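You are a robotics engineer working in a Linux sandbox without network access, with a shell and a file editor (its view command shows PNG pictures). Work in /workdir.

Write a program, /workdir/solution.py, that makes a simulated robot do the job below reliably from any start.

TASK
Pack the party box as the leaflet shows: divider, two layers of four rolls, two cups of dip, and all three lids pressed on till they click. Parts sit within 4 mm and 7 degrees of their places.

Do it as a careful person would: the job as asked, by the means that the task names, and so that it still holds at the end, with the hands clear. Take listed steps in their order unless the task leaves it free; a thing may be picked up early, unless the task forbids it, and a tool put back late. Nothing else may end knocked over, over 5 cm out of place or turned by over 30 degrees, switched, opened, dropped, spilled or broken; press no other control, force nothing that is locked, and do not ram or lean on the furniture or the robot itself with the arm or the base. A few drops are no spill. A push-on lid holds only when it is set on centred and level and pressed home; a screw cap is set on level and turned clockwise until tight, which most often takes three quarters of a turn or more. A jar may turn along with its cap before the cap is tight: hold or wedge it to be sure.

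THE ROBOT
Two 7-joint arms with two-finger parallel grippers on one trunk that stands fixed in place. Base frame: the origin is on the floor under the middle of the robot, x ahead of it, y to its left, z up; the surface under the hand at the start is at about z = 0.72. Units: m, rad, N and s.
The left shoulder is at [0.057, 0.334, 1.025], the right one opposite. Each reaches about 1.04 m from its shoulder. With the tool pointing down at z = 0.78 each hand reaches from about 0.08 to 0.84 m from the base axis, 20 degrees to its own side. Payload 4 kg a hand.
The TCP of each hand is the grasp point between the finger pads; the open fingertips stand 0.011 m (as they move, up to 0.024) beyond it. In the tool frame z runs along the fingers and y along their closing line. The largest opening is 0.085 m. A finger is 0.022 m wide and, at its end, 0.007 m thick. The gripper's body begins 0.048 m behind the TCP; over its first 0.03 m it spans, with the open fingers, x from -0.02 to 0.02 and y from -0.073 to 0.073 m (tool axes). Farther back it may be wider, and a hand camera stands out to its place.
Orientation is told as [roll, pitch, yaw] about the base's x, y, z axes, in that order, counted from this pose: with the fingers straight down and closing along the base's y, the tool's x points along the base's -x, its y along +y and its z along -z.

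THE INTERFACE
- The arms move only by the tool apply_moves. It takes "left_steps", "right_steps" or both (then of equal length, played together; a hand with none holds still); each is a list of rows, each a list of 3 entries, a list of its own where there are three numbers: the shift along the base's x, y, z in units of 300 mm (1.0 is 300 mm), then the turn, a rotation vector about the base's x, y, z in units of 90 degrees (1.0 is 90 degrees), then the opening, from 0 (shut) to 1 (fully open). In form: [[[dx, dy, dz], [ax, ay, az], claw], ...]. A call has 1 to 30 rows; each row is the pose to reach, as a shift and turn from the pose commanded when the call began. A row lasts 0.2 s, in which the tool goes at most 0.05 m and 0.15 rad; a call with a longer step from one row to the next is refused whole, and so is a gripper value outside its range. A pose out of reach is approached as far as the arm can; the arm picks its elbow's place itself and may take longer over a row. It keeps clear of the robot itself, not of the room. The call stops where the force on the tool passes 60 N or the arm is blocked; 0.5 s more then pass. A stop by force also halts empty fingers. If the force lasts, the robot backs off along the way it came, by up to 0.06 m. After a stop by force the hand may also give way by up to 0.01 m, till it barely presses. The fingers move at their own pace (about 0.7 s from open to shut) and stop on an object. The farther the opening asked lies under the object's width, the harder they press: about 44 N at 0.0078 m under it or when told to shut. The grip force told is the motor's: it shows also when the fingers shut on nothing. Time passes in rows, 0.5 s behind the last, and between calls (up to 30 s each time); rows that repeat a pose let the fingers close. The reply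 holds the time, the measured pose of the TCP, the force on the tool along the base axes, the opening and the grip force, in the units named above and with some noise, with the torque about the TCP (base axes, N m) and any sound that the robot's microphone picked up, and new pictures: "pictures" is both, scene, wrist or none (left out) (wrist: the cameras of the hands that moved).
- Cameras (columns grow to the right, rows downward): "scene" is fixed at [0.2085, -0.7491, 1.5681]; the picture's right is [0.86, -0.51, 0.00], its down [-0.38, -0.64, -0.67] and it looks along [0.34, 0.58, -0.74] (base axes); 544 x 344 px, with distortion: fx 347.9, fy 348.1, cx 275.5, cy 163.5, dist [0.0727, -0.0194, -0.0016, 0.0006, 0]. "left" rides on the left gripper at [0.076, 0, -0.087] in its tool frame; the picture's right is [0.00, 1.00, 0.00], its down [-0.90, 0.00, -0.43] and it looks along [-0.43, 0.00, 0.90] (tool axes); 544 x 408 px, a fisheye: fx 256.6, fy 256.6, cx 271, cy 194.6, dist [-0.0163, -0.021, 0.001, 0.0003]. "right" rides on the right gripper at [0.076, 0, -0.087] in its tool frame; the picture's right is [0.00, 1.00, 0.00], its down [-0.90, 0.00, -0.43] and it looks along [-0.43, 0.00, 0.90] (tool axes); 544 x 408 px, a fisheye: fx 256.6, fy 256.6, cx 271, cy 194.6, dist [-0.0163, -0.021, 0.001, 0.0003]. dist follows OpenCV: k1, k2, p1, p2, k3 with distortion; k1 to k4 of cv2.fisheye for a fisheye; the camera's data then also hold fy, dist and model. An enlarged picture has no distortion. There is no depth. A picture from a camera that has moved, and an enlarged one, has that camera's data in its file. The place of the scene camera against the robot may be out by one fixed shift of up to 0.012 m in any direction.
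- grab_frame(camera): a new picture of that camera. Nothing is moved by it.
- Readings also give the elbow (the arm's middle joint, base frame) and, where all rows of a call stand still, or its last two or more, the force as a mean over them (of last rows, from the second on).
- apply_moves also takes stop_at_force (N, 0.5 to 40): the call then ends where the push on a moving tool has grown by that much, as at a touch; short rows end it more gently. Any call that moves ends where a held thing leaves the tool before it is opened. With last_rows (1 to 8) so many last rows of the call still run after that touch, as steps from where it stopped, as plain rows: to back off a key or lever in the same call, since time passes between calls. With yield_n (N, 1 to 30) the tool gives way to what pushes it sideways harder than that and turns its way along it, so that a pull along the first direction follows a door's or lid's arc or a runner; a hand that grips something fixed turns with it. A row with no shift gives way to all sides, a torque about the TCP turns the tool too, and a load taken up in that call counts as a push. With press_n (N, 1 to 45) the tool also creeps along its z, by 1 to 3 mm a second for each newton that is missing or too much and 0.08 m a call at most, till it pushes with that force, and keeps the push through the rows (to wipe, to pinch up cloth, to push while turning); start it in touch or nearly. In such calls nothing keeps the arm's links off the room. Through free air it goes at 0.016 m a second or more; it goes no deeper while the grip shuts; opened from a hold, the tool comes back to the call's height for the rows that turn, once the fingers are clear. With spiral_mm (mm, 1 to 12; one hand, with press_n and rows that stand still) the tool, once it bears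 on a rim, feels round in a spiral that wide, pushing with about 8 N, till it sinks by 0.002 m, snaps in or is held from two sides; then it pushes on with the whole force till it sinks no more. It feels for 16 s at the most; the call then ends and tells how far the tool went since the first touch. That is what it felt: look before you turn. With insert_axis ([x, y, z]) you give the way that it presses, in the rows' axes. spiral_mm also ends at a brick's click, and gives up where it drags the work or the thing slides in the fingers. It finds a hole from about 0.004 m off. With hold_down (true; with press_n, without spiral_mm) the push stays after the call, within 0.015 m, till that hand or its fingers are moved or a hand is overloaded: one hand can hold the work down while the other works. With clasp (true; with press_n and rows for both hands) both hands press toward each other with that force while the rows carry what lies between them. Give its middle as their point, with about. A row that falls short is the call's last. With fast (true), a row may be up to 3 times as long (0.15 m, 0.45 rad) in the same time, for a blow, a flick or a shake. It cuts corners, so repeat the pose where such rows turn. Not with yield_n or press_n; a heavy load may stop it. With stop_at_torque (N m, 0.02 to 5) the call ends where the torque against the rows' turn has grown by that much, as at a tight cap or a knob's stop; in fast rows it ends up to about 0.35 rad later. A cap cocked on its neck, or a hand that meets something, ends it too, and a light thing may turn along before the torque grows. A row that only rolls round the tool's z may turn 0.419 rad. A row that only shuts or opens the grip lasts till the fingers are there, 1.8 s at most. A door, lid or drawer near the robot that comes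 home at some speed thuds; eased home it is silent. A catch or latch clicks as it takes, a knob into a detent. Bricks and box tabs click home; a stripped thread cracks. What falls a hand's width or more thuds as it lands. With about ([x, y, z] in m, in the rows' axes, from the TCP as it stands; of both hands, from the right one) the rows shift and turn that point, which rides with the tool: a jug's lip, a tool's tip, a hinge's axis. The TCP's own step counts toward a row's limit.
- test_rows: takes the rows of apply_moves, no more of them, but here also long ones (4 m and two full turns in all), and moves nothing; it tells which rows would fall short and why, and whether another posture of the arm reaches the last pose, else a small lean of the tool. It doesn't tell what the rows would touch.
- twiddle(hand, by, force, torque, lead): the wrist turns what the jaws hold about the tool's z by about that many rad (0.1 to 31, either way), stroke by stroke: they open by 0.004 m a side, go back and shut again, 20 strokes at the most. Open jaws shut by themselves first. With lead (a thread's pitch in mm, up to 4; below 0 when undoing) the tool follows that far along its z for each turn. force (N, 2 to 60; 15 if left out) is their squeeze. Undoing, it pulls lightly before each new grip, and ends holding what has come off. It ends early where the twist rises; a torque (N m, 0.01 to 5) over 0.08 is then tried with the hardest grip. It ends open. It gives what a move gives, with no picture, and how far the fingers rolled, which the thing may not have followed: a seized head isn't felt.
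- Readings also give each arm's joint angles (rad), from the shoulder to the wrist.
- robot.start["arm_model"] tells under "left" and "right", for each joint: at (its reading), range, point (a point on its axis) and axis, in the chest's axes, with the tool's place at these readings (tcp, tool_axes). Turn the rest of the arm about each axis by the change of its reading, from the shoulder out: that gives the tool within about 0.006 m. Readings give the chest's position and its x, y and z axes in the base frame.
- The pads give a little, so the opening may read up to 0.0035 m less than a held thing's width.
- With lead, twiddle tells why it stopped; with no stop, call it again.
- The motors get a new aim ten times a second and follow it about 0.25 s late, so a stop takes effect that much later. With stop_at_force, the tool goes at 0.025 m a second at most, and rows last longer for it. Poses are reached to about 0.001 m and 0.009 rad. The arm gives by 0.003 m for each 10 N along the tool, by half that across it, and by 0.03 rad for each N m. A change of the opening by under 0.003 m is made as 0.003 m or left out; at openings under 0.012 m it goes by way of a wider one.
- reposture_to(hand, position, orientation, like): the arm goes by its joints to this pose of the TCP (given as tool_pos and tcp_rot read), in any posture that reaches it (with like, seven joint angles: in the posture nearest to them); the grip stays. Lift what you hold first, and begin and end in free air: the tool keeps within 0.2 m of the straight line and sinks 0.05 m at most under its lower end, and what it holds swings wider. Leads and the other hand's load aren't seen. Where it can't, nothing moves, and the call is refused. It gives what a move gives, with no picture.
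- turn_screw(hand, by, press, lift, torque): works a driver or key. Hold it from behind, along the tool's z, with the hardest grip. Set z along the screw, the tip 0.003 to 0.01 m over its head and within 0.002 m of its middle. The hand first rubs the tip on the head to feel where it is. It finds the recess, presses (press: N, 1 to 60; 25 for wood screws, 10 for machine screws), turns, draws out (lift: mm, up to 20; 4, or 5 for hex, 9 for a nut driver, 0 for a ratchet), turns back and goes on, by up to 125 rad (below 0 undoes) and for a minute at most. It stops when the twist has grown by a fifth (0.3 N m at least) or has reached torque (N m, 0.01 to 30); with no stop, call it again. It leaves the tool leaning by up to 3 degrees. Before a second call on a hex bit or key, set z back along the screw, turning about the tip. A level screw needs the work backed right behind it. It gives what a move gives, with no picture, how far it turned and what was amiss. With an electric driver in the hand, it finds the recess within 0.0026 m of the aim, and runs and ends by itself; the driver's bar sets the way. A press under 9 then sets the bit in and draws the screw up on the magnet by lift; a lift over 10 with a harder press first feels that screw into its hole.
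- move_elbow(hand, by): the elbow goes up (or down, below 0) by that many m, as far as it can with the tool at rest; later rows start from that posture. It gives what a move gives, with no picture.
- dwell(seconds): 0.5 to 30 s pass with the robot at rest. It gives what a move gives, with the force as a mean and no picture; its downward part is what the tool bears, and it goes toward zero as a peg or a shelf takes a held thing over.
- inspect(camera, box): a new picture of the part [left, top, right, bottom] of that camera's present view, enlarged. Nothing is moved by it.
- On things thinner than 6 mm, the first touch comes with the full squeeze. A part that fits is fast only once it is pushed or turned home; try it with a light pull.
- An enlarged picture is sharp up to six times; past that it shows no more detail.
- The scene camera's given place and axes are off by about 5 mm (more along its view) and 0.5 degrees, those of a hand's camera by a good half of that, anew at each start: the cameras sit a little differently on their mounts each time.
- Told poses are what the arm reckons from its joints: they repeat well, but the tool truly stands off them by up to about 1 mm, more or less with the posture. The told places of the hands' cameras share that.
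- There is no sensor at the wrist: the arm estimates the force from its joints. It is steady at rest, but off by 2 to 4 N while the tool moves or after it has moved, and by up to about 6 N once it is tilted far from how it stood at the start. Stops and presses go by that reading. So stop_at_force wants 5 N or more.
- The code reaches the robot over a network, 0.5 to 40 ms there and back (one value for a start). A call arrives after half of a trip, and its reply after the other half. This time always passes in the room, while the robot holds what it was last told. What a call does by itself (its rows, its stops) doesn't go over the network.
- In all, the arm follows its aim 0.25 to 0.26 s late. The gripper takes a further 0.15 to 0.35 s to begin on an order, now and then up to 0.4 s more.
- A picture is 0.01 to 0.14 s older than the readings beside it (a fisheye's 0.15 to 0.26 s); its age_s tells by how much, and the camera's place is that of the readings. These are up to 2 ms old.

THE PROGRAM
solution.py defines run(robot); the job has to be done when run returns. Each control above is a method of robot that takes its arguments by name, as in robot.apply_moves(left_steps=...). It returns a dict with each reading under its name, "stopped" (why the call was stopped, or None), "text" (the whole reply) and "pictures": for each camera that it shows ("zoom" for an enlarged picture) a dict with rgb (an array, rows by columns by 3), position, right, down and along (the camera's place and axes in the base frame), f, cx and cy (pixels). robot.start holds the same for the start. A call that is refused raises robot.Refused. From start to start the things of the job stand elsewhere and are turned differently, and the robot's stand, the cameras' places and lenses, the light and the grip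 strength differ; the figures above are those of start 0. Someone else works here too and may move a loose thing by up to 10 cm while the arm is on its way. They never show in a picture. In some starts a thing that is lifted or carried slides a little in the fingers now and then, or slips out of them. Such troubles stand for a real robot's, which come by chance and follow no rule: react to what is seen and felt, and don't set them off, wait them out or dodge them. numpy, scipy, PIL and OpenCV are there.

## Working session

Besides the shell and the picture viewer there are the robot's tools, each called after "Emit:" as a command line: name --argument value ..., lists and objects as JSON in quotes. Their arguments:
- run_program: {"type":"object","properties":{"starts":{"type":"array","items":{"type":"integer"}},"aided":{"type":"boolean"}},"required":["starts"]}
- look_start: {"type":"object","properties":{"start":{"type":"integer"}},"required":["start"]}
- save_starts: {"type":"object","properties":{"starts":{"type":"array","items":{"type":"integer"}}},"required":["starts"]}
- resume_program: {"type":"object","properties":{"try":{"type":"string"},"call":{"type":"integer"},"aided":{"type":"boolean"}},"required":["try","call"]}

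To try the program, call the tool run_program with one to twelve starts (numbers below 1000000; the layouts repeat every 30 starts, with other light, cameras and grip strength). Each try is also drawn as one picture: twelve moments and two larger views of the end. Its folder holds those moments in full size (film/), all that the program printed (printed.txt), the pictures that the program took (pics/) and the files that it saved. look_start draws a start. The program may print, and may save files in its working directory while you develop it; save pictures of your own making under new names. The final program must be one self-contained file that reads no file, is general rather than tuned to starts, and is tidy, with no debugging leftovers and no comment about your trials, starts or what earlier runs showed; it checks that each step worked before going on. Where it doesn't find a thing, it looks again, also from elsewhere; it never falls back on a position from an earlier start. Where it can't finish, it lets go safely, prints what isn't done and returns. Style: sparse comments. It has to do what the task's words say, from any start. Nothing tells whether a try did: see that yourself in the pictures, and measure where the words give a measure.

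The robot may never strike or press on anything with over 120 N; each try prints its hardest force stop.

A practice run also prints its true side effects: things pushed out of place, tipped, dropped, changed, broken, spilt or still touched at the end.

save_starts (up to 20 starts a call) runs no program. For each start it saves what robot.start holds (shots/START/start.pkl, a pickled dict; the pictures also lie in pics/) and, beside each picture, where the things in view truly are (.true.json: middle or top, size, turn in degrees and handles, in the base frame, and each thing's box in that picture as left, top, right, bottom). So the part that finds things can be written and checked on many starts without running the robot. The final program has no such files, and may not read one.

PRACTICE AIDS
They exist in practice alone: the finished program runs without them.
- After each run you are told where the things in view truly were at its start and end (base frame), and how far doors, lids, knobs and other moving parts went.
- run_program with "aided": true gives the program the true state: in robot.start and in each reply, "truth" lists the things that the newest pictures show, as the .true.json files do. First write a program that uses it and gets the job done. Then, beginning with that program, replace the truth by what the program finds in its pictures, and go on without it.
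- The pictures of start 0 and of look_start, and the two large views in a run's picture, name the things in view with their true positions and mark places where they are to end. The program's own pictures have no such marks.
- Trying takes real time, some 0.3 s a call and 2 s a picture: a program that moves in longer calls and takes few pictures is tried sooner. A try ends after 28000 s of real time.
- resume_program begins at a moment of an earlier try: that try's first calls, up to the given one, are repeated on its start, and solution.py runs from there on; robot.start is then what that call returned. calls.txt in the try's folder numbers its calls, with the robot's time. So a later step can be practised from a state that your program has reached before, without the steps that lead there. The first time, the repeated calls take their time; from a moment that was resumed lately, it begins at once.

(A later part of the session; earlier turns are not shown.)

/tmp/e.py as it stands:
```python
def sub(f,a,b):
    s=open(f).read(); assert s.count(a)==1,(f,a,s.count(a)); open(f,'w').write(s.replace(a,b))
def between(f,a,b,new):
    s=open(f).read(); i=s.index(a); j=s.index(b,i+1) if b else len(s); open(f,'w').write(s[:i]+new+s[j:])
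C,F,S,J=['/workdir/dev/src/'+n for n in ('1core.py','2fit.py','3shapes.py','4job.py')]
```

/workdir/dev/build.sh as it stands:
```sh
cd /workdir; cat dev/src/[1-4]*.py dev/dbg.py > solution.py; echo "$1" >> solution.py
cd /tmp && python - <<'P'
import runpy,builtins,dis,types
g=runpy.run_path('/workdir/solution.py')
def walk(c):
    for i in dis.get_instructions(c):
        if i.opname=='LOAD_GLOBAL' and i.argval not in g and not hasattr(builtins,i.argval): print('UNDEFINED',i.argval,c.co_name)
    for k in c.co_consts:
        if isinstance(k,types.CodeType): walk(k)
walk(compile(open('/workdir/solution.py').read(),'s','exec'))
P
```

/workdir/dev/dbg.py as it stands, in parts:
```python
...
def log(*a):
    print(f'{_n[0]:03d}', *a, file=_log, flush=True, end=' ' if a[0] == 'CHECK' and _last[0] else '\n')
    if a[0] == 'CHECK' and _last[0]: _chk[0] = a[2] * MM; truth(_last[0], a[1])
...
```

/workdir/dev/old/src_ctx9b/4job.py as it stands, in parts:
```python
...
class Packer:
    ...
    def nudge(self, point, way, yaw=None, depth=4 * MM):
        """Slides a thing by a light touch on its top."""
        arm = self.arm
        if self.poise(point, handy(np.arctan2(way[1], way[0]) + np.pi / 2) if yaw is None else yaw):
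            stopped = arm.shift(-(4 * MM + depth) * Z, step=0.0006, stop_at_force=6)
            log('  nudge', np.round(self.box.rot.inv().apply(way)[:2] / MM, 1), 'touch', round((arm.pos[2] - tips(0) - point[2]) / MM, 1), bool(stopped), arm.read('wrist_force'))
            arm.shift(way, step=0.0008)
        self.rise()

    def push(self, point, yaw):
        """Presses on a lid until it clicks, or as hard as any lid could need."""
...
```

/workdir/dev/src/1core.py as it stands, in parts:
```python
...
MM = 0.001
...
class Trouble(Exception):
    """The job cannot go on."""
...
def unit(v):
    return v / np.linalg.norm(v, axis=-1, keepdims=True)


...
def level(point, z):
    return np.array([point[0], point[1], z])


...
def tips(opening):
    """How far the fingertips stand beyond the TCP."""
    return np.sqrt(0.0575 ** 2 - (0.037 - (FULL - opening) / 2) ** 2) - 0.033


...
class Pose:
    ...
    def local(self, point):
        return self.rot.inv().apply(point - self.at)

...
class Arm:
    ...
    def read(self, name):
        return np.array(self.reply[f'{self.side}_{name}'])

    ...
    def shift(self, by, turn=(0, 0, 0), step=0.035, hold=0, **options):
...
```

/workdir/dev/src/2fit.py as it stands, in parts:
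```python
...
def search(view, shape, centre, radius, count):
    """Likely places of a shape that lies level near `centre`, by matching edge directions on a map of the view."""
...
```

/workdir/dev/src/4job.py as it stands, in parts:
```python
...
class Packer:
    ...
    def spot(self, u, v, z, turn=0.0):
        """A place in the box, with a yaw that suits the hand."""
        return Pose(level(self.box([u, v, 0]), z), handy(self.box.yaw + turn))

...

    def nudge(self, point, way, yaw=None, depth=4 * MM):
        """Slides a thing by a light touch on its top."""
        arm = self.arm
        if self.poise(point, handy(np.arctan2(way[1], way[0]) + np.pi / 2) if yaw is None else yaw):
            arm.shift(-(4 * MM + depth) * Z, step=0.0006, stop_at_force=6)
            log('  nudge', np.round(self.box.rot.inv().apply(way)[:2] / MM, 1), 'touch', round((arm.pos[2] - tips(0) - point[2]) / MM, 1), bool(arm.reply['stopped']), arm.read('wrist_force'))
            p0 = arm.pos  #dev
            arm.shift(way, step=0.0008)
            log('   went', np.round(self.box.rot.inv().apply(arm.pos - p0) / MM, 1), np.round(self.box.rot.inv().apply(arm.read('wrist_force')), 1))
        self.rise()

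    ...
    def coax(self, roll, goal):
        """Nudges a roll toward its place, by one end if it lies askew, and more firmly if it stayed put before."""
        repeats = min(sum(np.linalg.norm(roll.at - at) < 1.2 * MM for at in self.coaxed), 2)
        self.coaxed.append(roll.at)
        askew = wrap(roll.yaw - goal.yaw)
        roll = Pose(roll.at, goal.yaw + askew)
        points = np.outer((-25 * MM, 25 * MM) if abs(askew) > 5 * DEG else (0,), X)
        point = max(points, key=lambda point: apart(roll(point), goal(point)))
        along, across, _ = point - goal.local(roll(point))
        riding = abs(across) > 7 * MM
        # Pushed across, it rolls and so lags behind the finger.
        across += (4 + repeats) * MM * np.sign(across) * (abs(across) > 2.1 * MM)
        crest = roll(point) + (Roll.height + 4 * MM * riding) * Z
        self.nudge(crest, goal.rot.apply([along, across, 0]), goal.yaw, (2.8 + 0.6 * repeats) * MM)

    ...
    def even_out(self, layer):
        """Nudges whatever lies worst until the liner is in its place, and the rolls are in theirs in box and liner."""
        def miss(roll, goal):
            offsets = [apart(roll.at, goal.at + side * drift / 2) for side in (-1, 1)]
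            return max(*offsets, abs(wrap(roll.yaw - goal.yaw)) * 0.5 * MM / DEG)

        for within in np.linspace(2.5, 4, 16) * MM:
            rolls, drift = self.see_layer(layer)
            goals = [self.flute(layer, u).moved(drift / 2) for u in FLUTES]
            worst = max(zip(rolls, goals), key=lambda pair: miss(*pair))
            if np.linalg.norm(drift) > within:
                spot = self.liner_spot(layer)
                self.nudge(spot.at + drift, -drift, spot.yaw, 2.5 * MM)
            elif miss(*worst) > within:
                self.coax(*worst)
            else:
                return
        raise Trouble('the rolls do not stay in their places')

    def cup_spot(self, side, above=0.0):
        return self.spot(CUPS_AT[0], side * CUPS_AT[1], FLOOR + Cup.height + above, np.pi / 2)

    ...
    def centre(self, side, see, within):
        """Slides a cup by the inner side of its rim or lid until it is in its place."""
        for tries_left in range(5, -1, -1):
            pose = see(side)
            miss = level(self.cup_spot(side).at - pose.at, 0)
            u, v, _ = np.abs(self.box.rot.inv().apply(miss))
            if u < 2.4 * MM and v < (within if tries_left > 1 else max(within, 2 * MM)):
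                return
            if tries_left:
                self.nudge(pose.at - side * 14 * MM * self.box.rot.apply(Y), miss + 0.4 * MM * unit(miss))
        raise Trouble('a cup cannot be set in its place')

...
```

View /workdir/pics/z224.png

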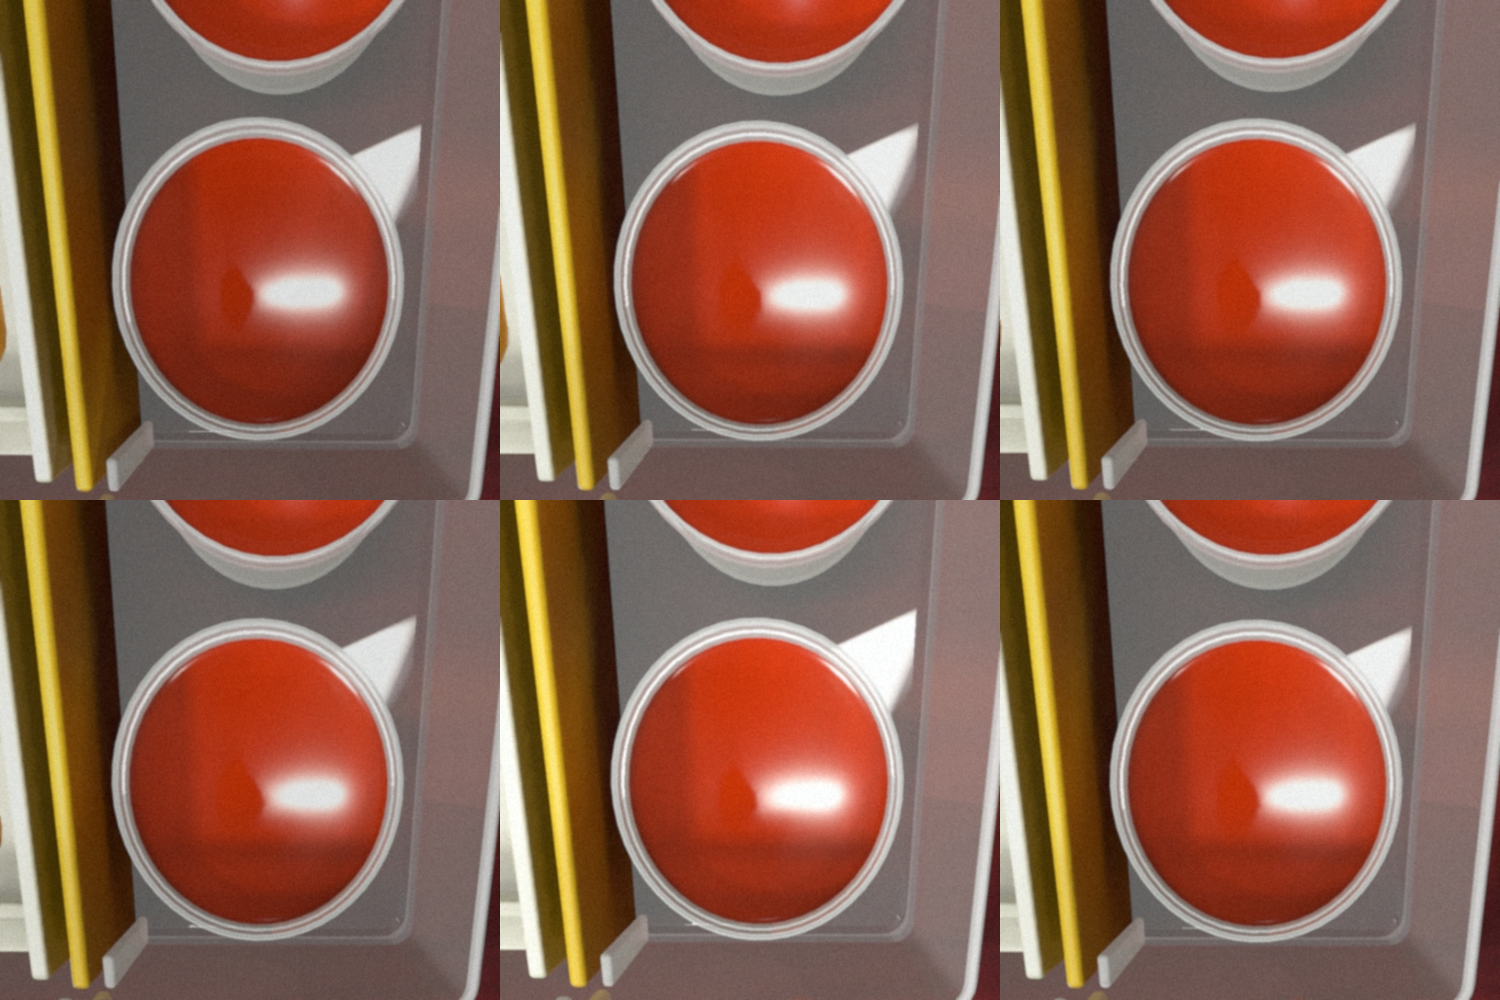

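View /workdir/pics/z227.png

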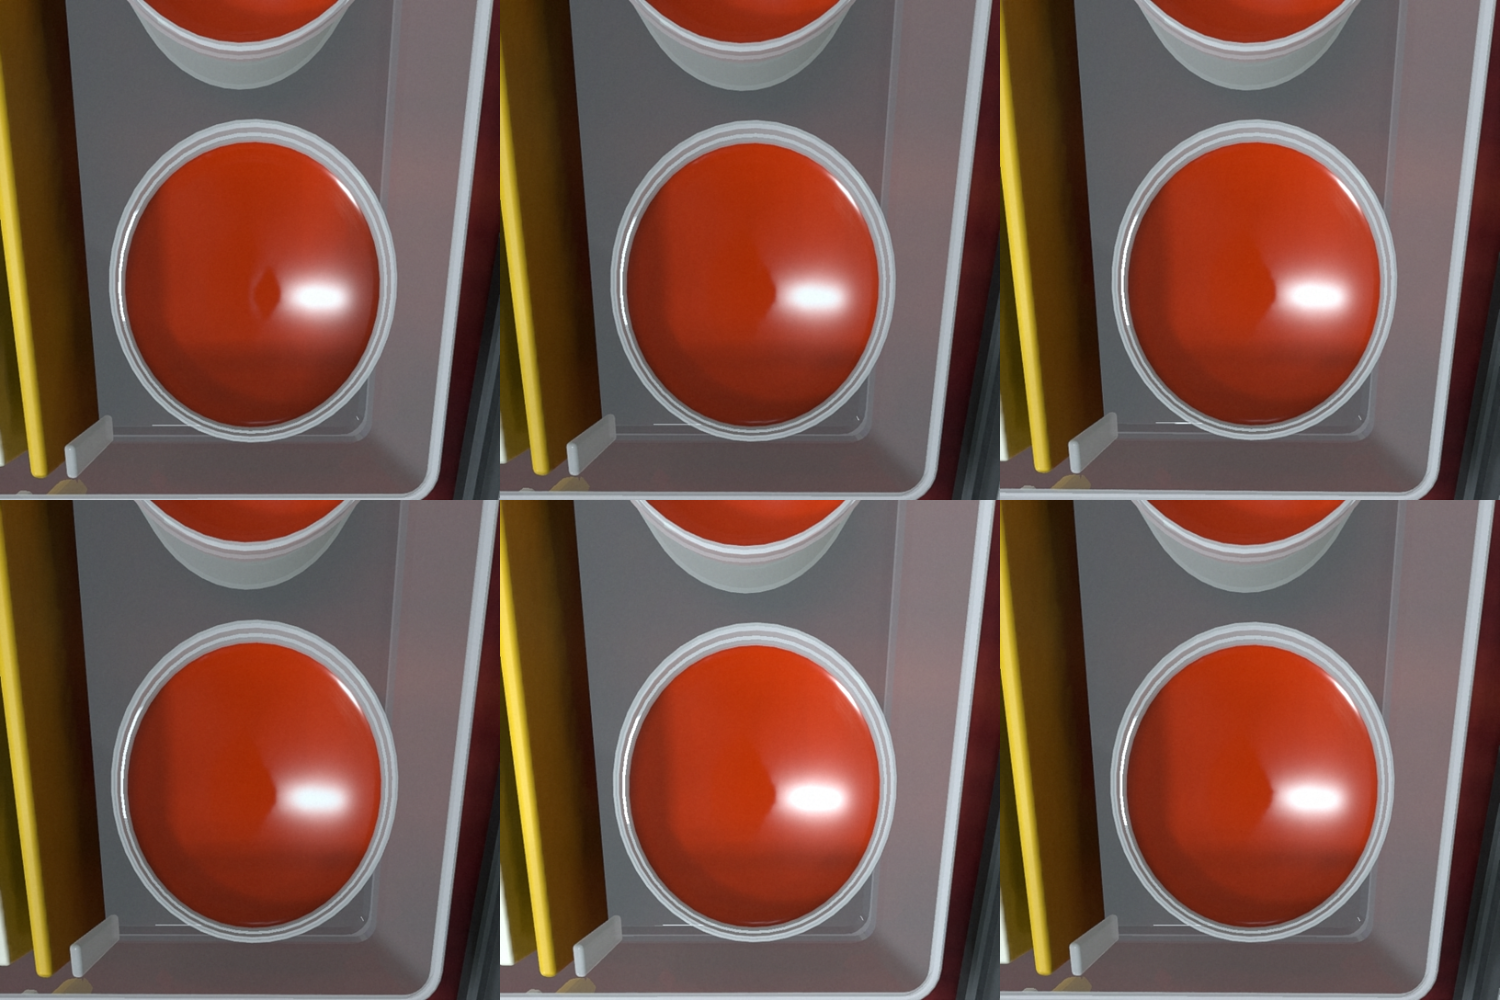

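```bash
cd /workdir; for f in runs/0[4-7]*_start*/log.txt; do awk -v f=$f '/== cup [12]/{on=1} /== cup lid|== box lid/{on=0} on&&/nudge|went|CHECK|release|cup /{print f": "$0}' $f; done | grep -B1 -A3 nudge | cut -c1-200 | head -120
```

```text
runs/048_start12/log.txt: 073 cup [-68.3  -31.23] 0.99
runs/048_start12/log.txt: 074   nudge [-0.2  1.9] touch -0.4 True [-0.1  1.6  0.6]
runs/048_start12/log.txt: 076 cup [-68.46 -31.26] 0.97
runs/048_start12/log.txt: 077   nudge [-0.  2.] touch -0.2 True [-0.7  1.4 -0.1]
runs/048_start12/log.txt: 079 cup [-68.39 -31.32] 0.99
runs/048_start12/log.txt: 080   nudge [-0.1  2. ] touch -0.3 True [-0.1  0.4  1.3]
runs/048_start12/log.txt: 082 cup [-68.55 -30.92] 0.98
runs/048_start12/log.txt: 082 == cup 2 599.6
runs/048_start12/log.txt: 084 near cup [262.9 153.8 760.0 a150.0 s0.98] [-0.7  0.5  0. ] pitch 0
--
runs/048_start123/log.txt: 075 cup [-70.9  -28.33] 0.97
runs/048_start123/log.txt: 076   nudge [ 2.8 -1.6] touch -0.5 True [-1.3 -0.3  1.7]
runs/048_start123/log.txt: 078 cup [-70.87 -28.45] 0.97
runs/048_start123/log.txt: 078 == cup 2 533.0
runs/048_start123/log.txt: 080 near cup [257.8 265.0 760.0 a180.0 s0.99] [-0.7  0.3  0. ] pitch 0
--
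runs/050_start13/log.txt: 081 cup [-72.24 -28.24] 0.98
runs/050_start13/log.txt: 082   nudge [ 4.1 -1.6] touch -0.7 False [-2.6  0.9  4.8]
runs/050_start13/log.txt: 084 cup [-69.88 -29.47] 0.98
runs/050_start13/log.txt: 084 == cup 2 575.1
runs/050_start13/log.txt: 086 near cup [405.9 259.2 760.0 a165.0 s0.99] [-1.  -0.3  0. ] pitch 0
--
runs/052_start21/log.txt: 109 cup [-64.65 -30.37] 0.98
runs/052_start21/log.txt: 110   nudge [-4.2  0.7] touch -0.6 True [-1.   1.9  3.7]
runs/052_start21/log.txt: 112 cup [-64.86 -30.18] 0.98
runs/052_start21/log.txt: 113   nudge [-4.   0.5] touch -0.6 True [-2.   1.9  4.8]
runs/052_start21/log.txt: 115 cup [-65.11 -30.03] 0.97
runs/052_start21/log.txt: 116   nudge [-3.8  0.4] touch -0.6 True [-1.5  1.3  2.8]
runs/052_start21/log.txt: 118 cup [-65.18 -30.04] 0.97
runs/052_start21/log.txt: 119   nudge [-3.7  0.4] touch -0.7 True [-0.5  1.6  2.8]
runs/052_start21/log.txt: 121 cup [-65.43 -30.05] 0.98
runs/052_start21/log.txt: 122   nudge [-3.5  0.4] touch -0.7 False [-3.2  1.4  7.1]
runs/052_start21/log.txt: 124 cup [-67.37 -29.43] 0.97
runs/052_start21/log.txt: 124 == cup 2 880.0
runs/052_start21/log.txt: 126 sighted cup 1 [[436.3 125.9 760.0 a0.0 s1.00]]
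--
runs/055_start63/log.txt: 074 cup [-68.34 -31.56] 1.0
runs/055_start63/log.txt: 075   nudge [-0.2  2.3] touch -0.1 True [-1.5 -1.1  0.4]
runs/055_start63/log.txt: 077 cup [-68.19 -31.57] 0.99
runs/055_start63/log.txt: 078   nudge [-0.4  2.3] touch -0.2 True [-0.4 -1.3  0.2]
runs/055_start63/log.txt: 080 cup [-68.34 -31.46] 0.98
runs/055_start63/log.txt: 081   nudge [-0.2  2.2] touch -0.2 True [-0.7 -1.8  1.5]
runs/055_start63/log.txt: 083 cup [-68.41 -31.44] 0.99
runs/055_start63/log.txt: 084   nudge [-0.1  2.1] touch -0.3 True [-0.8 -1.2  1.6]
runs/055_start63/log.txt: 086 cup [-68.33 -31.51] 0.99
runs/055_start63/log.txt: 086 == cup 2 626.6
runs/055_start63/log.txt: 088 near cup [259.6 266.1 760.0 a150.0 s0.98] [-0.8  0.7  0. ] pitch 0
--
runs/055_start65/log.txt: 085 cup [-66.33  31.72] 0.97
runs/055_start65/log.txt: 086   nudge [-2.5 -2.3] touch 0.2 True [-0.6  0.9  0.4]
runs/055_start65/log.txt: 088 cup [-66.3  31.7] 0.95
runs/055_start65/log.txt: 089   nudge [-2.5 -2.3] touch 0.2 True [0.  0.1 1.4]
runs/055_start65/log.txt: 091 cup [-66.29  31.72] 0.97
runs/055_start65/log.txt: 092   nudge [-2.5 -2.3] touch -0.0 True [0.4 0.8 1. ]
runs/055_start65/log.txt: 094 cup [-66.3   31.63] 0.97
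runs/055_start65/log.txt: 095   nudge [-2.5 -2.2] touch 0.1 True [-0.9  2.3  1.9]
runs/055_start65/log.txt: 097 cup [-66.29  31.64] 0.97
runs/055_start66/log.txt: 068 == cup 1 454.9
runs/055_start66/log.txt: 068 sighted cup 2 [[360.2 165.3 760.0 a0.0 s0.99], [362.1 92.7 760.0 a0.0 s0.90]]
--
runs/055_start67/log.txt: 088 cup [-70.03 -32.38] 0.98
runs/055_start67/log.txt: 089   nudge [1.7 3. ] touch -0.7 True [1.9 1.6 1.9]
runs/055_start67/log.txt: 091 cup [-69.51 -31.97] 0.98
runs/055_start67/log.txt: 092   nudge [1.2 2.6] touch -0.6 True [1.1 0.1 2. ]
runs/055_start67/log.txt: 094 cup [-69.26 -31.85] 0.98
runs/055_start67/log.txt: 095   nudge [0.9 2.5] touch -0.4 True [ 0.6 -1.5 -0.2]
runs/055_start67/log.txt: 097 cup [-69.28 -31.76] 0.98
runs/055_start67/log.txt: 098   nudge [0.9 2.4] touch -0.6 False [0.3 0.4 5.4]
runs/055_start67/log.txt: 100 cup [-69.13 -30.74] 0.98
runs/055_start67/log.txt: 100 == cup 2 672.4
runs/055_start67/log.txt: 102 near cup [421.3 321.8 760.0 a165.0 s0.97] [-0.8 -0.2  0. ] pitch 0
--
runs/056_start85/log.txt: 080 cup [-64.62  29.73] 0.97
runs/056_start85/log.txt: 081   nudge [-4.3 -0. ] touch -0.1 True [1.1 0.2 1.5]
runs/056_start85/log.txt: 083 cup [-64.59  29.64] 0.98
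runs/056_start85/log.txt: 084   nudge [-4.3  0.1] touch -0.0 True [2.  0.1 1.8]
runs/056_start85/log.txt: 086 cup [-64.7   29.71] 0.98
runs/056_start85/log.txt: 087   nudge [-4.2 -0. ] touch -0.2 False [-0.5  1.1  5.2]
runs/056_start85/log.txt: 089 cup [-68.02  29.08] 0.98
runs/060_start120/log.txt: 070 == cup 1 483.0
runs/060_start120/log.txt: 070 sighted cup 2 [[469.3 196.0 760.0 a0.0 s0.88], [469.3 268.7 760.0 a0.0 s0.81]]
```

```bash
cd /workdir; cat dev/final.py; cat dev/odd.sh dev/l.sh; cat runs/072_start224/pics/628_zoom.json; cat runs/072_start224/pics/627_right.json
```

```text
# final.py runs...: errors of the parts in the box frame, from the last pictures that list them
import sys,glob,pickle,numpy as np
P={'divider':[(-35,0,751)],'fluted liner':[(35,0,737),(35,0,763)],'fried party roll':[(u,0,z) for z in (736,762) for u in (-11.5,19.5,50.5,81.5)],
   'dip cup':[(-68.5,-29,742),(-68.5,29,742)],'cup lid':[(-68.5,-29,758),(-68.5,29,758)]}
for r in sys.argv[1:]:
  for d in sorted(glob.glob(f'/workdir/runs/{r}_*')):
    res={}
    for f in sorted(glob.glob(d+'/*.pkl')):
        t=pickle.load(open(f,'rb'))['truth'] or []
        b=[x for x in t if x['name']=='party box']
        if not b: continue
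        a=np.radians(b[0]['yaw']+180); R=np.array([[np.cos(a),np.sin(a)],[-np.sin(a),np.cos(a)]])
        for x in t:
            c=np.array(x['centre'])*1e3; uv=R@(c[:2]-np.array(b[0]['centre'][:2])*1e3)
            for i,p in enumerate(P.get(x['name'],[])):
                if np.hypot(*(uv-p[:2]))<12 and abs(c[2]-p[2])<5: res[x['name'],i]=uv-p[:2]
    print(d[14:],' | '.join(n.split()[-1]+' '+' '.join('%.1f,%.1f'%tuple(res[n,i])+('!' if np.hypot(*res[n,i])>3.2 else '') if (n,i) in res else '-' for i in range(len(P[n]))) for n in P if n!='cup lid'))
# odd.sh run: the lines of the logs that are out of the ordinary
cd /workdir; for d in runs/${1}_*; do echo "## $d"; python - $d/log.txt <<'P'
import sys,re
step=''
for l in open(sys.argv[1]):
    l=l.rstrip(); w=l.split()
    if len(w)<2: continue
    k=w[1]; show=True
    if k=='==': step=' '.join(w[2:-1]); continue
    if k in('top','elbow','ribs','mount','release'): show=False
    if k=='sighted': show=w[-1]=='[]' and w[0]>'015'
    if k=='grip': show=False
    if k=='near': show=float(re.search(r's(\d\.\d+)',l)[1])<0.85
    if k=='search': show='liner' not in l and 'box lid' not in l or l.endswith('[]')
    if k=='STOP': show='as much as was asked' not in l
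    if k=='HEARD': show='snap' not in l and 'click' not in l
    if k=='try': show=w[-1]!='in' or w[2]!='0.0'
    if k=='lowered': show=abs(float(w[2]))>2
    if k=='CHECK':
        s=re.sub(r' true.*','',l); show=float(s.split()[-1])<0.85
    if k in('cup','lid'): show=float(w[-1])<0.85
    if show: print(f'{step[:4]}{step[4:].replace(" of layer ","/")}:',re.sub(r' +',' ',l)[:150])
P
done
# l.sh [run] [width]: log(s) of the last or given run
cd /workdir; r=${1:-$(ls runs | tail -1 | cut -c1-3)}; for d in runs/${r}_*; do echo "## $d"; cut -c1-${2:-200} $d/log.txt; done
{"position": [0.5521, -0.3105, 0.9096], "right": [-0.0557, -0.9984, 0.0015], "down": [-0.9007, 0.0509, 0.4314], "along": [-0.4308, 0.0226, -0.9022], "f": 852.6, "cx": 298.1, "cy": 714.4, "age_s": 0.229}{"position": [0.552, -0.3105, 0.9096], "right": [-0.0557, -0.9984, 0.0015], "down": [-0.9007, 0.0509, 0.4314], "along": [-0.4308, 0.0226, -0.9022], "f": 256.6, "cx": 271.0, "cy": 194.6, "fy": 256.6, "dist": [-0.0163, -0.021, 0.001, 0.0003], "model": "fisheye", "age_s": 0.236}
```

```bash
cd /workdir; python - <<'E'
import glob,re,collections
st=collections.defaultdict(list)
for f in sorted(glob.glob('runs/0[5-7]*_start*/log.txt')):
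    step=''
    L=open(f).read().splitlines()
    for i,l in enumerate(L):
        w=l.split()
        if len(w)>1 and w[1]=='==': step=' '.join(w[2:-1])
        if len(w)>1 and w[1]=='nudge':
            k=re.sub(r' \d.*','',step)
            m=re.search(r'touch (\S+) (True|False) \[(.*)\]',l)
            st[k,m[2]].append((float(m[1]),float(m[3].split()[2]),f[5:17]))
import numpy as np
for k,v in sorted(st.items()):
    a=np.array([x[:2] for x in v]); print(k,len(v),'touch',np.round(np.percentile(a[:,0],[5,50,95]),1),'force',np.round(np.percentile(a[:,1],[5,50,95]),1))
E
for f in runs/0[5-7]*_start*/log.txt; do awk -v f=$f '/== cup lid/{on=1} /== box lid/{on=0} on&&/nudge|went| lid \[|push/{print f": "$0}' $f; done | grep -B1 -A2 nudge | cut -c6-170 | head -70
```

```text
('cup', 'False') 4 touch [-0.7 -0.6 -0.3] force [4.9 5.3 6.8]
('cup', 'True') 17 touch [-0.7 -0.2  0.2] force [0.1 1.6 3.9]
('cup lid', 'False') 7 touch [-3.1 -1.9 -0.9] force [3.  5.1 6.2]
('cup lid', 'True') 20 touch [-0.8 -0.4  1.2] force [-0.4  2.   3.8]
('evening out layer', 'False') 30 touch [-2.8 -2.3 -1.6] force [0.6 2.1 4.3]
('evening out layer', 'True') 1 touch [-2. -2. -2.] force [2.1 2.1 2.1]
('roll', 'False') 113 touch [-2.7 -2.  -1.6] force [-0.1  2.4  5.2]
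('roll', 'True') 19 touch [-0.7 -0.5  3.8] force [0.6 1.7 3.1]
050_start10/log.txt: 121 lid [-69.   29.    4.4] [-2.6  0.2] 1.0
050_start10/log.txt: 122   nudge [ 1.5 -0.1] touch -0.3 True [ 0.5 -1.7  0.5]
050_start10/log.txt: 124 lid [-68.3  29.3   4.1] [-0. -0.] 1.0
050_start10/log.txt: 125   push -1.5 [-1.  -3.8 17.1] True

050_start11/log.txt: 104 lid [-66.5  27.3   6.7] [ 4.9 -4.3] 1.0
050_start11/log.txt: 105   nudge [-2.7  2.4] touch -1.9 False [ 0.9 -0.3  5.1]
050_start11/log.txt: 107 lid [-69.   28.8   4.2] [-0.  0.] 0.97
050_start11/log.txt: 108   push -1.9 [-1.2 -2.1 16.5] True

050_start19/log.txt: 111 lid [-67.8  28.8   4.7] [ 3.9 -0.3] 1.0
050_start19/log.txt: 112   nudge [-1.4  0.1] touch -0.8 True [ 0.5 -0.4  2.2]
050_start19/log.txt: 114 lid [-68.6  28.4   4.6] [-0.  0.] 1.0
050_start19/log.txt: 115   push -2.8 [ 0.4 -1.8 16.1] True

054_start50/log.txt: 096 lid [-68.4 -30.2   4.4] [ 0.  -2.5] 0.99
054_start50/log.txt: 097   nudge [-0.   1.4] touch -0.8 False [-0.9  0.8  5.4]
054_start50/log.txt: 099 lid [-68.4 -29.3   4.4] [-0. -0.] 1.0
054_start50/log.txt: 100   push -2.2 [-0.7 -1.8 10.8] True

054_start50/log.txt: 112 lid [-68.   27.3   6.4] [ 1.6 -6.9] 0.99
054_start50/log.txt: 113   nudge [-0.6  2.4] touch -2.6 False [ 0.5 -0.5  3.1]
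054_start50/log.txt: 115 lid [-68.9  31.3   4.5] [ 0. -0.] 0.99
054_start50/log.txt: 116   push -2.2 [-2.5 -1.5 14.4] True

054_start53/log.txt: 109 lid [-67.8  29.1   7.2] [-7.2  4.8] 0.99
054_start53/log.txt: 110   nudge [ 1.8 -1.2] touch 0.8 True [ 1.1  1.7 -0.4]
054_start53/log.txt: 112 lid [-68.6  29.2   4.5] [-0. -0.] 1.0
054_start53/log.txt: 113   push -2.9 [-2.3  0.3 16.3] True

054_start56/log.txt: 090 lid [-66.9 -26.3   7. ] [ 2.7 10.8] 0.93
054_start56/log.txt: 091   nudge [-1.4 -5.6] touch -2.4 False [ 0.6 -0.5  4.2]
054_start56/log.txt: 093 lid [-70.1 -31.5   4.5] [-2.3 -0.1] 1.0
054_start56/log.txt: 094   push -2.9 [-0.9  0.7 19. ] True

054_start60/log.txt: 088 lid [-68.6 -30.2   4.6] [0.1 2.5] 0.94
054_start60/log.txt: 089   nudge [-0.  -1.9] touch -1.2 False [-1.5  0.3  6.3]
054_start60/log.txt: 091 lid [-68.6 -31.4   4.3] [-0.  0.] 1.0
054_start60/log.txt: 092   push -2.4 [-4.3 -0.7 19.5] True
054_start60/log.txt: 094 lid [-68.7 -31.    3.2] [-0.  0.] 1.0
054_start60/log.txt: 095   nudge [0.2 1.7] touch -0.4 True [-0.7  1.   3.8]
054_start60/log.txt: 097 lid [-68.7 -30.8   2.9] [-0.  0.] 1.0
054_start60/log.txt: 099 near cup lid [467.4 122.7 733.0 a135.0 s0.91] [-0.4  0.4  0. ] pitch 0
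054_start60/log.txt: 107 lid [-68.6  28.3   4.4] [ 3.5 -0.1] 0.99
054_start60/log.txt: 108   nudge [-1.6  0. ] touch -0.8 True [-1.3  1.2  3.1]
054_start60/log.txt: 110 lid [-69.2  28.6   4.6] [0. 0.] 1.0
054_start60/log.txt: 111   push -2.5 [-1.5  0.4 12.8] True

054_start62/log.txt: 106 lid [-68.1 -29.9   6.6] [2.7 6.7] 0.99
054_start62/log.txt: 107   nudge [-0.7 -1.7] touch 1.2 True [-0.9 -0.4 -0.8]
054_start62/log.txt: 109 lid [-68.3 -29.8   4.4] [0. 0.] 1.0
054_start62/log.txt: 110   push -2.7 [-0.9 -2.9 18. ] True

054_start64/log.txt: 112 lid [-68.7  28.6   4.4] [-3.7  0. ] 1.0
054_start64/log.txt: 113   nudge [ 1.4 -0. ] touch -0.8 True [-0.6  1.3  4.2]
054_start64/log.txt: 115 lid [-67.9  29.2   4.2] [ 0. -0.] 1.0
054_start64/log.txt: 116   push -2.7 [-6.3 -3.1 26.7] True

055_start63/log.txt: 106 lid [-68.4 -31.2   3.3] [0. 0.] 1.0
055_start63/log.txt: 107   nudge [-0.2  1.9] touch -0.4 True [-0.7 -0.9  0.3]
055_start63/log.txt: 109 lid [-68.4 -30.9   3.4] [0. 0.] 1.0
055_start63/log.txt: 111 near cup lid [261.8 119.4 733.0 a135.0 s0.89] [-0.7  0.   0. ] pitch 0

055_start65/log.txt: 107 lid [-68.7 -30.3   6.9] [10.5 -1.3] 0.97
055_start65/log.txt: 108   nudge [-1.3  0.2] touch 1.7 True [ 0.   0.9 -0.3]
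055_start65/log.txt: 110 lid [-68.4 -30.    4.7] [0.1 2. ] 0.99
055_start65/log.txt: 111   push -2.0 [-2.4 -0.3 20.9] True

055_start72/log.txt: 103 lid [-68.4  28.6   4.8] [-3.5  0.2] 0.94
055_start72/log.txt: 104   nudge [ 1.8 -0.1] touch -1.0 True [-0.2 -0.3  2. ]
```

```bash
cd /workdir; python - <<'E'
exec(open('/tmp/e.py').read())
sub(J,'''    def nudge(self, point, way, yaw=None, depth=4 * MM):
        """Slides a thing by a light touch on its top."""
''','''    def nudge(self, point, way, yaw=None, depth=4 * MM, bear=0.0):
        """Slides a thing by a light touch on its top. A stop takes the push off; `bear` restores it."""
''')
sub(J,'''            arm.shift(-(4 * MM + depth) * Z, step=0.0006, stop_at_force=6)
            log('  nudge', np.round(self.box.rot.inv().apply(way)[:2] / MM, 1), 'touch', round((arm.pos[2] - tips(0) - point[2]) / MM, 1), bool(arm.reply['stopped']), arm.read('wrist_force'))
''','''            stopped = arm.shift(-(4 * MM + depth) * Z, step=0.0006, stop_at_force=6)
            log('  nudge', np.round(self.box.rot.inv().apply(way)[:2] / MM, 1), 'touch', round((arm.pos[2] - tips(0) - point[2]) / MM, 1), bool(arm.reply['stopped']), arm.read('wrist_force'))
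            if stopped and bear:
                arm.shift(-bear * Z)
                log('   bear', round((arm.pos[2] - tips(0) - point[2]) / MM, 1), arm.read('wrist_force'))
''')
sub(J,"goal.yaw, (2.8 + 0.6 * repeats) * MM)","goal.yaw, (2.8 + 0.6 * repeats) * MM, bear=MM)")
sub(J,"self.nudge(spot.at + drift, -drift, spot.yaw, 2.5 * MM)","self.nudge(spot.at + drift, -drift, spot.yaw, 2.5 * MM, bear=MM)")
between(J,"        for tries_left in range(5, -1, -1):","        raise Trouble('a cup cannot",'''        for leeway in np.linspace(-0.5, 1.2, 10).clip(0) * MM:
            pose = see(side)
            miss = level(self.cup_spot(side).at - pose.at, 0)
            u, v, _ = np.abs(self.box.rot.inv().apply(miss))
            log('cup', np.round(self.box.local(pose.at)[:2] / MM, 1), round(pose.score, 2))
            if np.hypot(u, v) < 2.4 * MM + leeway and v < within + leeway:
                return
            inner = pose.at - side * 14 * MM * self.box.rot.apply(Y)
            self.nudge(inner, miss + 0.4 * MM * unit(miss), bear=1.6 * MM + leeway)
''')
E
cat > /tmp/inj.py <<'E'
SKIP=('cup lid','box lid','liner','roll','even')
_centre = Packer.centre
def _c(self, side, see, within):
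    global CUPS_AT
    base = CUPS_AT
    rng = np.random.default_rng(int(self.box.at[0]*1e6) % 1000 + side + 1)
    for k in range(3):
        a = rng.uniform(0, 2*np.pi)
        CUPS_AT = (base[0] + 4 * MM * np.cos(a), base[1] + 2.5 * MM * np.sin(a))
        log('goal', np.round(np.array(CUPS_AT) / MM * (1, side), 1))
        _centre(self, side, see, within)
        CUPS_AT = base
        log('goal home')
        _centre(self, side, see, within)
Packer.centre = _c
E
bash dev/build.sh "$(cat /tmp/inj.py)"
```

```text
(no output)
```

Emit:
run_program --starts '[224,227,133,134]' --aided true

```text
start 224: the program ran to its end; ended at 351 s after 291 calls; force stops 0; side effects: none; picture: runs/073_start224/film.png
truly, at the start (base frame, m): party box middle [0.583, -0.242, 0.751], turned -93.0 degrees; divider middle [0.505, -0.637, 0.751], turned -90.0 degrees; fluted liner middle [0.668, -0.445, 0.737], turned -90.0 degrees; fried party roll middle [0.667, 0.175, 0.734], turned 0.0 degrees; fried party roll middle [0.667, 0.12, 0.734], turned 0.0 degrees; fried party roll middle [0.667, 0.065, 0.734], turned 0.0 degrees; fried party roll middle [0.667, 0.01, 0.734], turned 0.0 degrees; fluted liner middle [0.668, -0.595, 0.737], turned -90.0 degrees; fried party roll middle [0.56, 0.175, 0.734], turned 0.0 degrees; fried party roll middle [0.56, 0.12, 0.734], turned 0.0 degrees; fried party roll middle [0.56, 0.065, 0.734], turned 0.0 degrees; fried party roll middle [0.56, 0.01, 0.734], turned 0.0 degrees; dip cup middle [0.468, 0.169, 0.742], turned -90.0 degrees; dip cup middle [0.468, 0.096, 0.742], turned -90.0 degrees; cup lid middle [0.468, 0.023, 0.728], turned -90.0 degrees; cup lid middle [0.468, -0.05, 0.728], turned -90.0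 degrees
truly, at the end (base frame, m): party box middle [0.585, -0.242, 0.751], turned -93.0 degrees; divider middle [0.584, -0.277, 0.751], turned -93.0 degrees; fluted liner middle [0.668, -0.445, 0.737], turned -90.0 degrees; fried party roll middle [0.667, 0.175, 0.734], turned 0.0 degrees; fried party roll middle [0.667, 0.12, 0.734], turned 0.0 degrees; fried party roll middle [0.667, 0.065, 0.734], turned 0.0 degrees; fried party roll middle [0.667, 0.01, 0.734], turned 0.0 degrees; fluted liner middle [0.668, -0.595, 0.737], turned -90.0 degrees; fried party roll middle [0.56, 0.175, 0.734], turned 0.0 degrees; fried party roll middle [0.56, 0.12, 0.734], turned 0.0 degrees; fried party roll middle [0.56, 0.065, 0.734], turned 0.0 degrees; fried party roll middle [0.56, 0.01, 0.734], turned 0.0 degrees; dip cup middle [0.553, -0.308, 0.742], turned -93.0 degrees; dip cup middle [0.612, -0.314, 0.742], turned -49.0 degrees; cup lid middle [0.468, 0.023, 0.728], turned -90.0 degrees; cup lid middle [0.468, -0.05, 0.728], turned -90.0 degrees
The box is packed and all three lids clicked.

start 227: the program ran to its end; ended at 454 s after 370 calls; force stops 0; side effects: none; picture: runs/073_start227/film.png
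truly, at the start (base frame, m): party box middle [0.47, -0.144, 0.751], turned -87.0 degrees; divider middle [0.407, -0.536, 0.751], turned -90.0 degrees; fluted liner middle [0.57, -0.344, 0.737], turned -90.0 degrees; fried party roll middle [0.567, 0.275, 0.734], turned 0.0 degrees; fried party roll middle [0.567, 0.22, 0.734], turned 0.0 degrees; fried party roll middle [0.567, 0.165, 0.734], turned 0.0 degrees; fried party roll middle [0.567, 0.11, 0.734], turned 0.0 degrees; fluted liner middle [0.57, -0.494, 0.737], turned -90.0 degrees; fried party roll middle [0.46, 0.275, 0.734], turned 0.0 degrees; fried party roll middle [0.46, 0.22, 0.734], turned 0.0 degrees; fried party roll middle [0.46, 0.165, 0.734], turned 0.0 degrees; fried party roll middle [0.46, 0.11, 0.734], turned 0.0 degrees; dip cup middle [0.368, 0.269, 0.742], turned -90.0 degrees; dip cup middle [0.368, 0.196, 0.742], turned -90.0 degrees; cup lid middle [0.368, 0.123, 0.728], turned -90.0 degrees; cup lid middle [0.368, 0.05, 0.728], turned -90.0 degrees
truly, at the end (base frame, m): party box middle [0.471, -0.143, 0.751], turned -87.0 degrees; divider middle [0.473, -0.179, 0.751], turned -87.0 degrees; fluted liner middle [0.57, -0.344, 0.737], turned -90.0 degrees; fried party roll middle [0.567, 0.275, 0.734], turned 0.0 degrees; fried party roll middle [0.567, 0.22, 0.734], turned 0.0 degrees; fried party roll middle [0.567, 0.165, 0.734], turned 0.0 degrees; fried party roll middle [0.567, 0.11, 0.734], turned 0.0 degrees; fluted liner middle [0.57, -0.494, 0.737], turned -90.0 degrees; fried party roll middle [0.46, 0.275, 0.734], turned 0.0 degrees; fried party roll middle [0.46, 0.22, 0.734], turned 0.0 degrees; fried party roll middle [0.46, 0.165, 0.734], turned 0.0 degrees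; fried party roll middle [0.46, 0.11, 0.734], turned 0.0 degrees; dip cup middle [0.444, -0.214, 0.742], turned -85.0 degrees; dip cup middle [0.505, -0.209, 0.742], turned -131.0 degrees; cup lid middle [0.368, 0.123, 0.728], turned -90.0 degrees; cup lid middle [0.368, 0.05, 0.728], turned -90.0 degrees
The cup has to be taken anew.
The box is packed and all three lids clicked.

start 133: the program ran to its end; ended at 352 s after 287 calls; force stops 0; side effects: none; picture: runs/073_start133/film.png
truly, at the start (base frame, m): party box middle [0.52, -0.136, 0.751], turned -92.0 degrees; divider middle [0.455, -0.537, 0.751], turned -90.0 degrees; fluted liner middle [0.618, -0.345, 0.737], turned -90.0 degrees; fried party roll middle [0.605, 0.277, 0.734], turned 3.0 degrees; fried party roll middle [0.608, 0.222, 0.734], turned 3.0 degrees; fried party roll middle [0.611, 0.167, 0.734], turned 3.0 degrees; fried party roll middle [0.614, 0.112, 0.734], turned 3.0 degrees; fluted liner middle [0.618, -0.495, 0.737], turned -90.0 degrees; fried party roll middle [0.498, 0.271, 0.734], turned 3.0 degrees; fried party roll middle [0.501, 0.216, 0.734], turned 3.0 degrees; fried party roll middle [0.504, 0.161, 0.734], turned 3.0 degrees; fried party roll middle [0.507, 0.106, 0.734], turned 3.0 degrees; dip cup middle [0.407, 0.26, 0.742], turned -87.0 degrees; dip cup middle [0.411, 0.187, 0.742], turned -87.0 degrees; cup lid middle [0.415, 0.114, 0.728], turned -87.0 degrees; cup lid middle [0.419, 0.041, 0.728], turned -87.0 degrees
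truly, at the end (base frame, m): party box middle [0.523, -0.136, 0.751], turned -92.0 degrees; divider middle [0.522, -0.171, 0.751], turned -92.0 degrees; fluted liner middle [0.618, -0.345, 0.737], turned -90.0 degrees; fried party roll middle [0.605, 0.277, 0.734], turned 3.0 degrees; fried party roll middle [0.608, 0.222, 0.734], turned 3.0 degrees; fried party roll middle [0.611, 0.167, 0.734], turned 3.0 degrees; fried party roll middle [0.614, 0.112, 0.734], turned 3.0 degrees; fluted liner middle [0.618, -0.495, 0.737], turned -90.0 degrees; fried party roll middle [0.498, 0.271, 0.734], turned 3.0 degrees; fried party roll middle [0.501, 0.216, 0.734], turned 3.0 degrees; fried party roll middle [0.504, 0.161, 0.734], turned 3.0 degrees; fried party roll middle [0.507, 0.106, 0.734], turned 3.0 degrees; dip cup middle [0.493, -0.202, 0.742], turned -86.0 degrees; dip cup middle [0.551, -0.206, 0.742], turned -132.0 degrees; cup lid middle [0.415, 0.114, 0.728], turned -87.0 degrees; cup lid middle [0.419, 0.041, 0.728], turned -87.0 degrees
The box is packed and all three lids clicked.

start 134: the program ran to its end; ended at 393 s after 325 calls; force stops 0; side effects: none; picture: runs/073_start134/film.png
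truly, at the start (base frame, m): party box middle [0.583, -0.242, 0.751], turned -93.0 degrees; divider middle [0.505, -0.637, 0.751], turned -90.0 degrees; fluted liner middle [0.668, -0.445, 0.737], turned -90.0 degrees; fried party roll middle [0.667, 0.175, 0.734], turned 0.0 degrees; fried party roll middle [0.667, 0.12, 0.734], turned 0.0 degrees; fried party roll middle [0.667, 0.065, 0.734], turned 0.0 degrees; fried party roll middle [0.667, 0.01, 0.734], turned 0.0 degrees; fluted liner middle [0.668, -0.595, 0.737], turned -90.0 degrees; fried party roll middle [0.56, 0.175, 0.734], turned 0.0 degrees; fried party roll middle [0.56, 0.12, 0.734], turned 0.0 degrees; fried party roll middle [0.56, 0.065, 0.734], turned 0.0 degrees; fried party roll middle [0.56, 0.01, 0.734], turned 0.0 degrees; dip cup middle [0.468, 0.169, 0.742], turned -90.0 degrees; dip cup middle [0.468, 0.096, 0.742], turned -90.0 degrees; cup lid middle [0.468, 0.023, 0.728], turned -90.0 degrees; cup lid middle [0.468, -0.05, 0.728], turned -90.0 degrees
truly, at the end (base frame, m): party box middle [0.585, -0.242, 0.751], turned -93.0 degrees; divider middle [0.583, -0.277, 0.751], turned -93.0 degrees; fluted liner middle [0.668, -0.445, 0.737], turned -90.0 degrees; fried party roll middle [0.667, 0.175, 0.734], turned 0.0 degrees; fried party roll middle [0.667, 0.12, 0.734], turned 0.0 degrees; fried party roll middle [0.667, 0.065, 0.734], turned 0.0 degrees; fried party roll middle [0.667, 0.01, 0.734], turned 0.0 degrees; fluted liner middle [0.668, -0.595, 0.737], turned -90.0 degrees; fried party roll middle [0.56, 0.175, 0.734], turned 0.0 degrees; fried party roll middle [0.56, 0.12, 0.734], turned 0.0 degrees; fried party roll middle [0.56, 0.065, 0.734], turned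 0.0 degrees; fried party roll middle [0.56, 0.01, 0.734], turned 0.0 degrees; dip cup middle [0.551, -0.309, 0.742], turned -59.0 degrees; dip cup middle [0.61, -0.31, 0.742], turned -50.0 degrees; cup lid middle [0.468, 0.023, 0.728], turned -90.0 degrees; cup lid middle [0.468, -0.05, 0.728], turned -90.0 degrees
The box is packed and all three lids clicked.
```

```bash
cd /workdir; cat > /tmp/nd.py <<'E'
import glob,re,sys,numpy as np
num=lambda s:[float(x) for x in re.findall(r'-?\d+\.?\d*',s)]
for f in sorted(glob.glob(f'runs/{sys.argv[1]}_*/log.txt')):
    print('#',f); prev=None; info=None
    for l in open(f):
        w=l.split()
        if len(w)<2: continue
        if w[1]=='nudge': info=[num(l.split('nudge')[1].split('touch')[0]),'True' in l,num(l)[-1],None,None]
        if w[1]=='bear': info[3]=num(l)[-1]
        if w[1]=='went': info[4]=num(l.split('went')[1])[:2]
        if w[1]=='cup' and '[' in l:
            p=np.array(num(l.split('cup')[1])[:2])
            if info: print('  at',prev,'way',info[0],'stop' if info[1] else 'free',info[2],info[3],'went',info[4],'moved',np.round(p-prev,1))
            prev,info=p,None
E
python /tmp/nd.py 073
```

```text
# runs/073_start133/log.txt
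  at [-65.9 -31.8] way [-4.0, 4.9] stop 2.7 5.7 went [-2.4, 3.0] moved [-2.6  3.3]
  at [-68.5 -28.4] way [2.6, -3.6] stop 2.7 5.5 went [2.5, -3.2] moved [ 2.7 -3.5]
  at [-65.8 -32. ] way [-3.0, 2.5] stop 2.9 5.8 went [-1.6, 1.5] moved [-2.  2.]
  at [-67.7 -30. ] way [-4.2, 2.2] free 8.8 None went [-2.1, 1.6] moved [-3.7  2.5]
  at [-71.4 -27.5] way [3.2, -2.5] stop 3.1 6.1 went [2.0, -2.8] moved [ 2.  -2.3]
  at [-66.5  30. ] way [-0.1, 2.3] stop 2.7 6.0 went [-0.2, 0.5] moved [-0.5  1.1]
  at [-67.  31.] way [-1.8, -1.6] stop 3.8 6.7 went [-0.9, -0.8] moved [-0.8 -0.5]
  at [-67.8  30.4] way [2.4, -2.7] stop 2.5 5.7 went [1.7, -1.8] moved [ 1.3 -1.7]
# runs/073_start134/log.txt
  at [-65.4 -29.2] way [-1.2, 1.9] stop 0.7 3.3 went [-0.4, 1.1] moved [-0.7  1.8]
  at [-66.1 -27.4] way [-2.7, -2.5] free 4.9 None went [-0.9, -1.6] moved [-0.9 -1.4]
  at [-66.9 -28.8] way [-5.3, 0.5] stop 1.2 3.9 went [-3.5, 0.5] moved [-3.8  0.3]
  at [-70.8 -28.5] way [2.6, -1.4] stop -0.4 2.6 went [1.5, -1.3] moved [ 2.  -1.1]
  at [-68.8 -29.7] way [3.7, 1.7] stop 0.3 3.1 went [2.1, 0.8] moved [1.8 1.2]
  at [-68.6  28.9] way [2.4, -1.6] free 4.5 None went [1.3, -0.8] moved [ 1.1 -0.6]
  at [-67.6  28.3] way [-1.1, 1.7] free 5.7 None went [-0.2, 0.1] moved [-1.3  1.1]
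  at [-68.9  29.4] way [-3.5, 1.7] stop 0.3 3.1 went [-2.1, 0.7] moved [-2.3  1.5]
  at [-71.2  30.9] way [3.1, -1.4] stop -0.4 2.6 went [1.3, -1.7] moved [ 1.3 -1.6]
  at [-69.9  29.3] way [-3.0, 0.1] stop 0.0 3.0 went [-2.1, -0.3] moved [-2.8 -0.2]
  at [-72.6  29.1] way [4.5, 0.6] stop 0.7 3.7 went [4.3, 0.6] moved [4.3 0.9]
# runs/073_start224/log.txt
  at [-61.9 -31.2] way [-11.0, 1.6] stop 1.8 4.5 went [-9.8, 0.5] moved [-9.5  0.8]
  at [-71.4 -30.5] way [3.3, 0.9] stop 1.2 3.7 went [1.3, 0.5] moved [1.1 0.5]
  at [-67.7  28.8] way [-5.0, 1.7] stop 0.8 3.7 went [-3.6, 0.7] moved [-3.8  1.3]
  at [-71.6  29.9] way [3.5, -0.3] stop 1.8 4.7 went [2.6, 0.0] moved [ 2.6 -0.3]
  at [-69.   29.6] way [0.2, 3.0] stop 1.3 4.0 went [0.6, 1.4] moved [0.4 2.3]
  at [-68.6  31.7] way [0.1, -2.4] stop 1.0 3.7 went [0.1, -2.0] moved [ 0.  -0.9]
  at [-68.7  30.8] way [3.8, -2.8] stop 1.3 4.3 went [2.3, -2.5] moved [ 2.4 -2.3]
  at [-66.2  28.7] way [-2.7, 1.1] stop 1.7 4.6 went [-1.1, 0.0] moved [-1.1  0.6]
# runs/073_start227/log.txt
  at [-68.  -30.4] way [1.8, -1.7] stop 1.4 4.4 went [1.2, -1.4] moved [ 0.9 -1.6]
  at [-67.1 -32. ] way [-1.6, 2.6] stop 0.3 3.3 went [-0.1, 1.2] moved [-0.2  0.9]
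  at [-67.3 -31.1] way [-1.5, 1.7] stop 0.3 3.2 went [-0.5, 0.3] moved [-1.1  1.2]
  at [-68.3 -29.8] way [3.6, -1.3] free 5.8 None went [1.9, -1.4] moved [ 1.6 -1.3]
  at [-66.6 -31.2] way [-2.2, 1.7] stop 0.2 3.6 went [-0.3, 0.3] moved [-1.6  1.7]
  at [-68.3 -29.7] way [4.1, -0.4] stop -1.2 2.3 went [3.4, -1.6] moved [ 2.9 -1.5]
  at [-65.3 -31.3] way [-3.5, 1.7] stop 1.1 5.4 went [-1.9, 0.5] moved [-2.5  1.5]
  at [-68.   28.4] way [-4.6, 2.4] stop 0.4 4.2 went [-3.5, 2.3] moved [-3.5  2.6]
  at [-71.5  31.1] way [3.4, -1.5] stop -1.1 3.0 went [2.7, -1.3] moved [ 2.5 -1.4]
  at [-69.   29.7] way [-2.0, 2.4] stop -1.2 1.9 went [-1.3, 1.1] moved [-1.7  1.8]
  at [-70.9  31.4] way [2.7, -1.9] stop 0.4 4.1 went [1.8, -1.8] moved [ 1.6 -1.6]
  at [-69.3  29.7] way [0.8, 2.9] stop -0.7 3.2 went [0.0, 0.5] moved [0.2 1.4]
  at [-69.2  31.2] way [0.8, -1.9] stop 0.9 4.6 went [0.3, -0.9] moved [ 0.5 -0.6]
```

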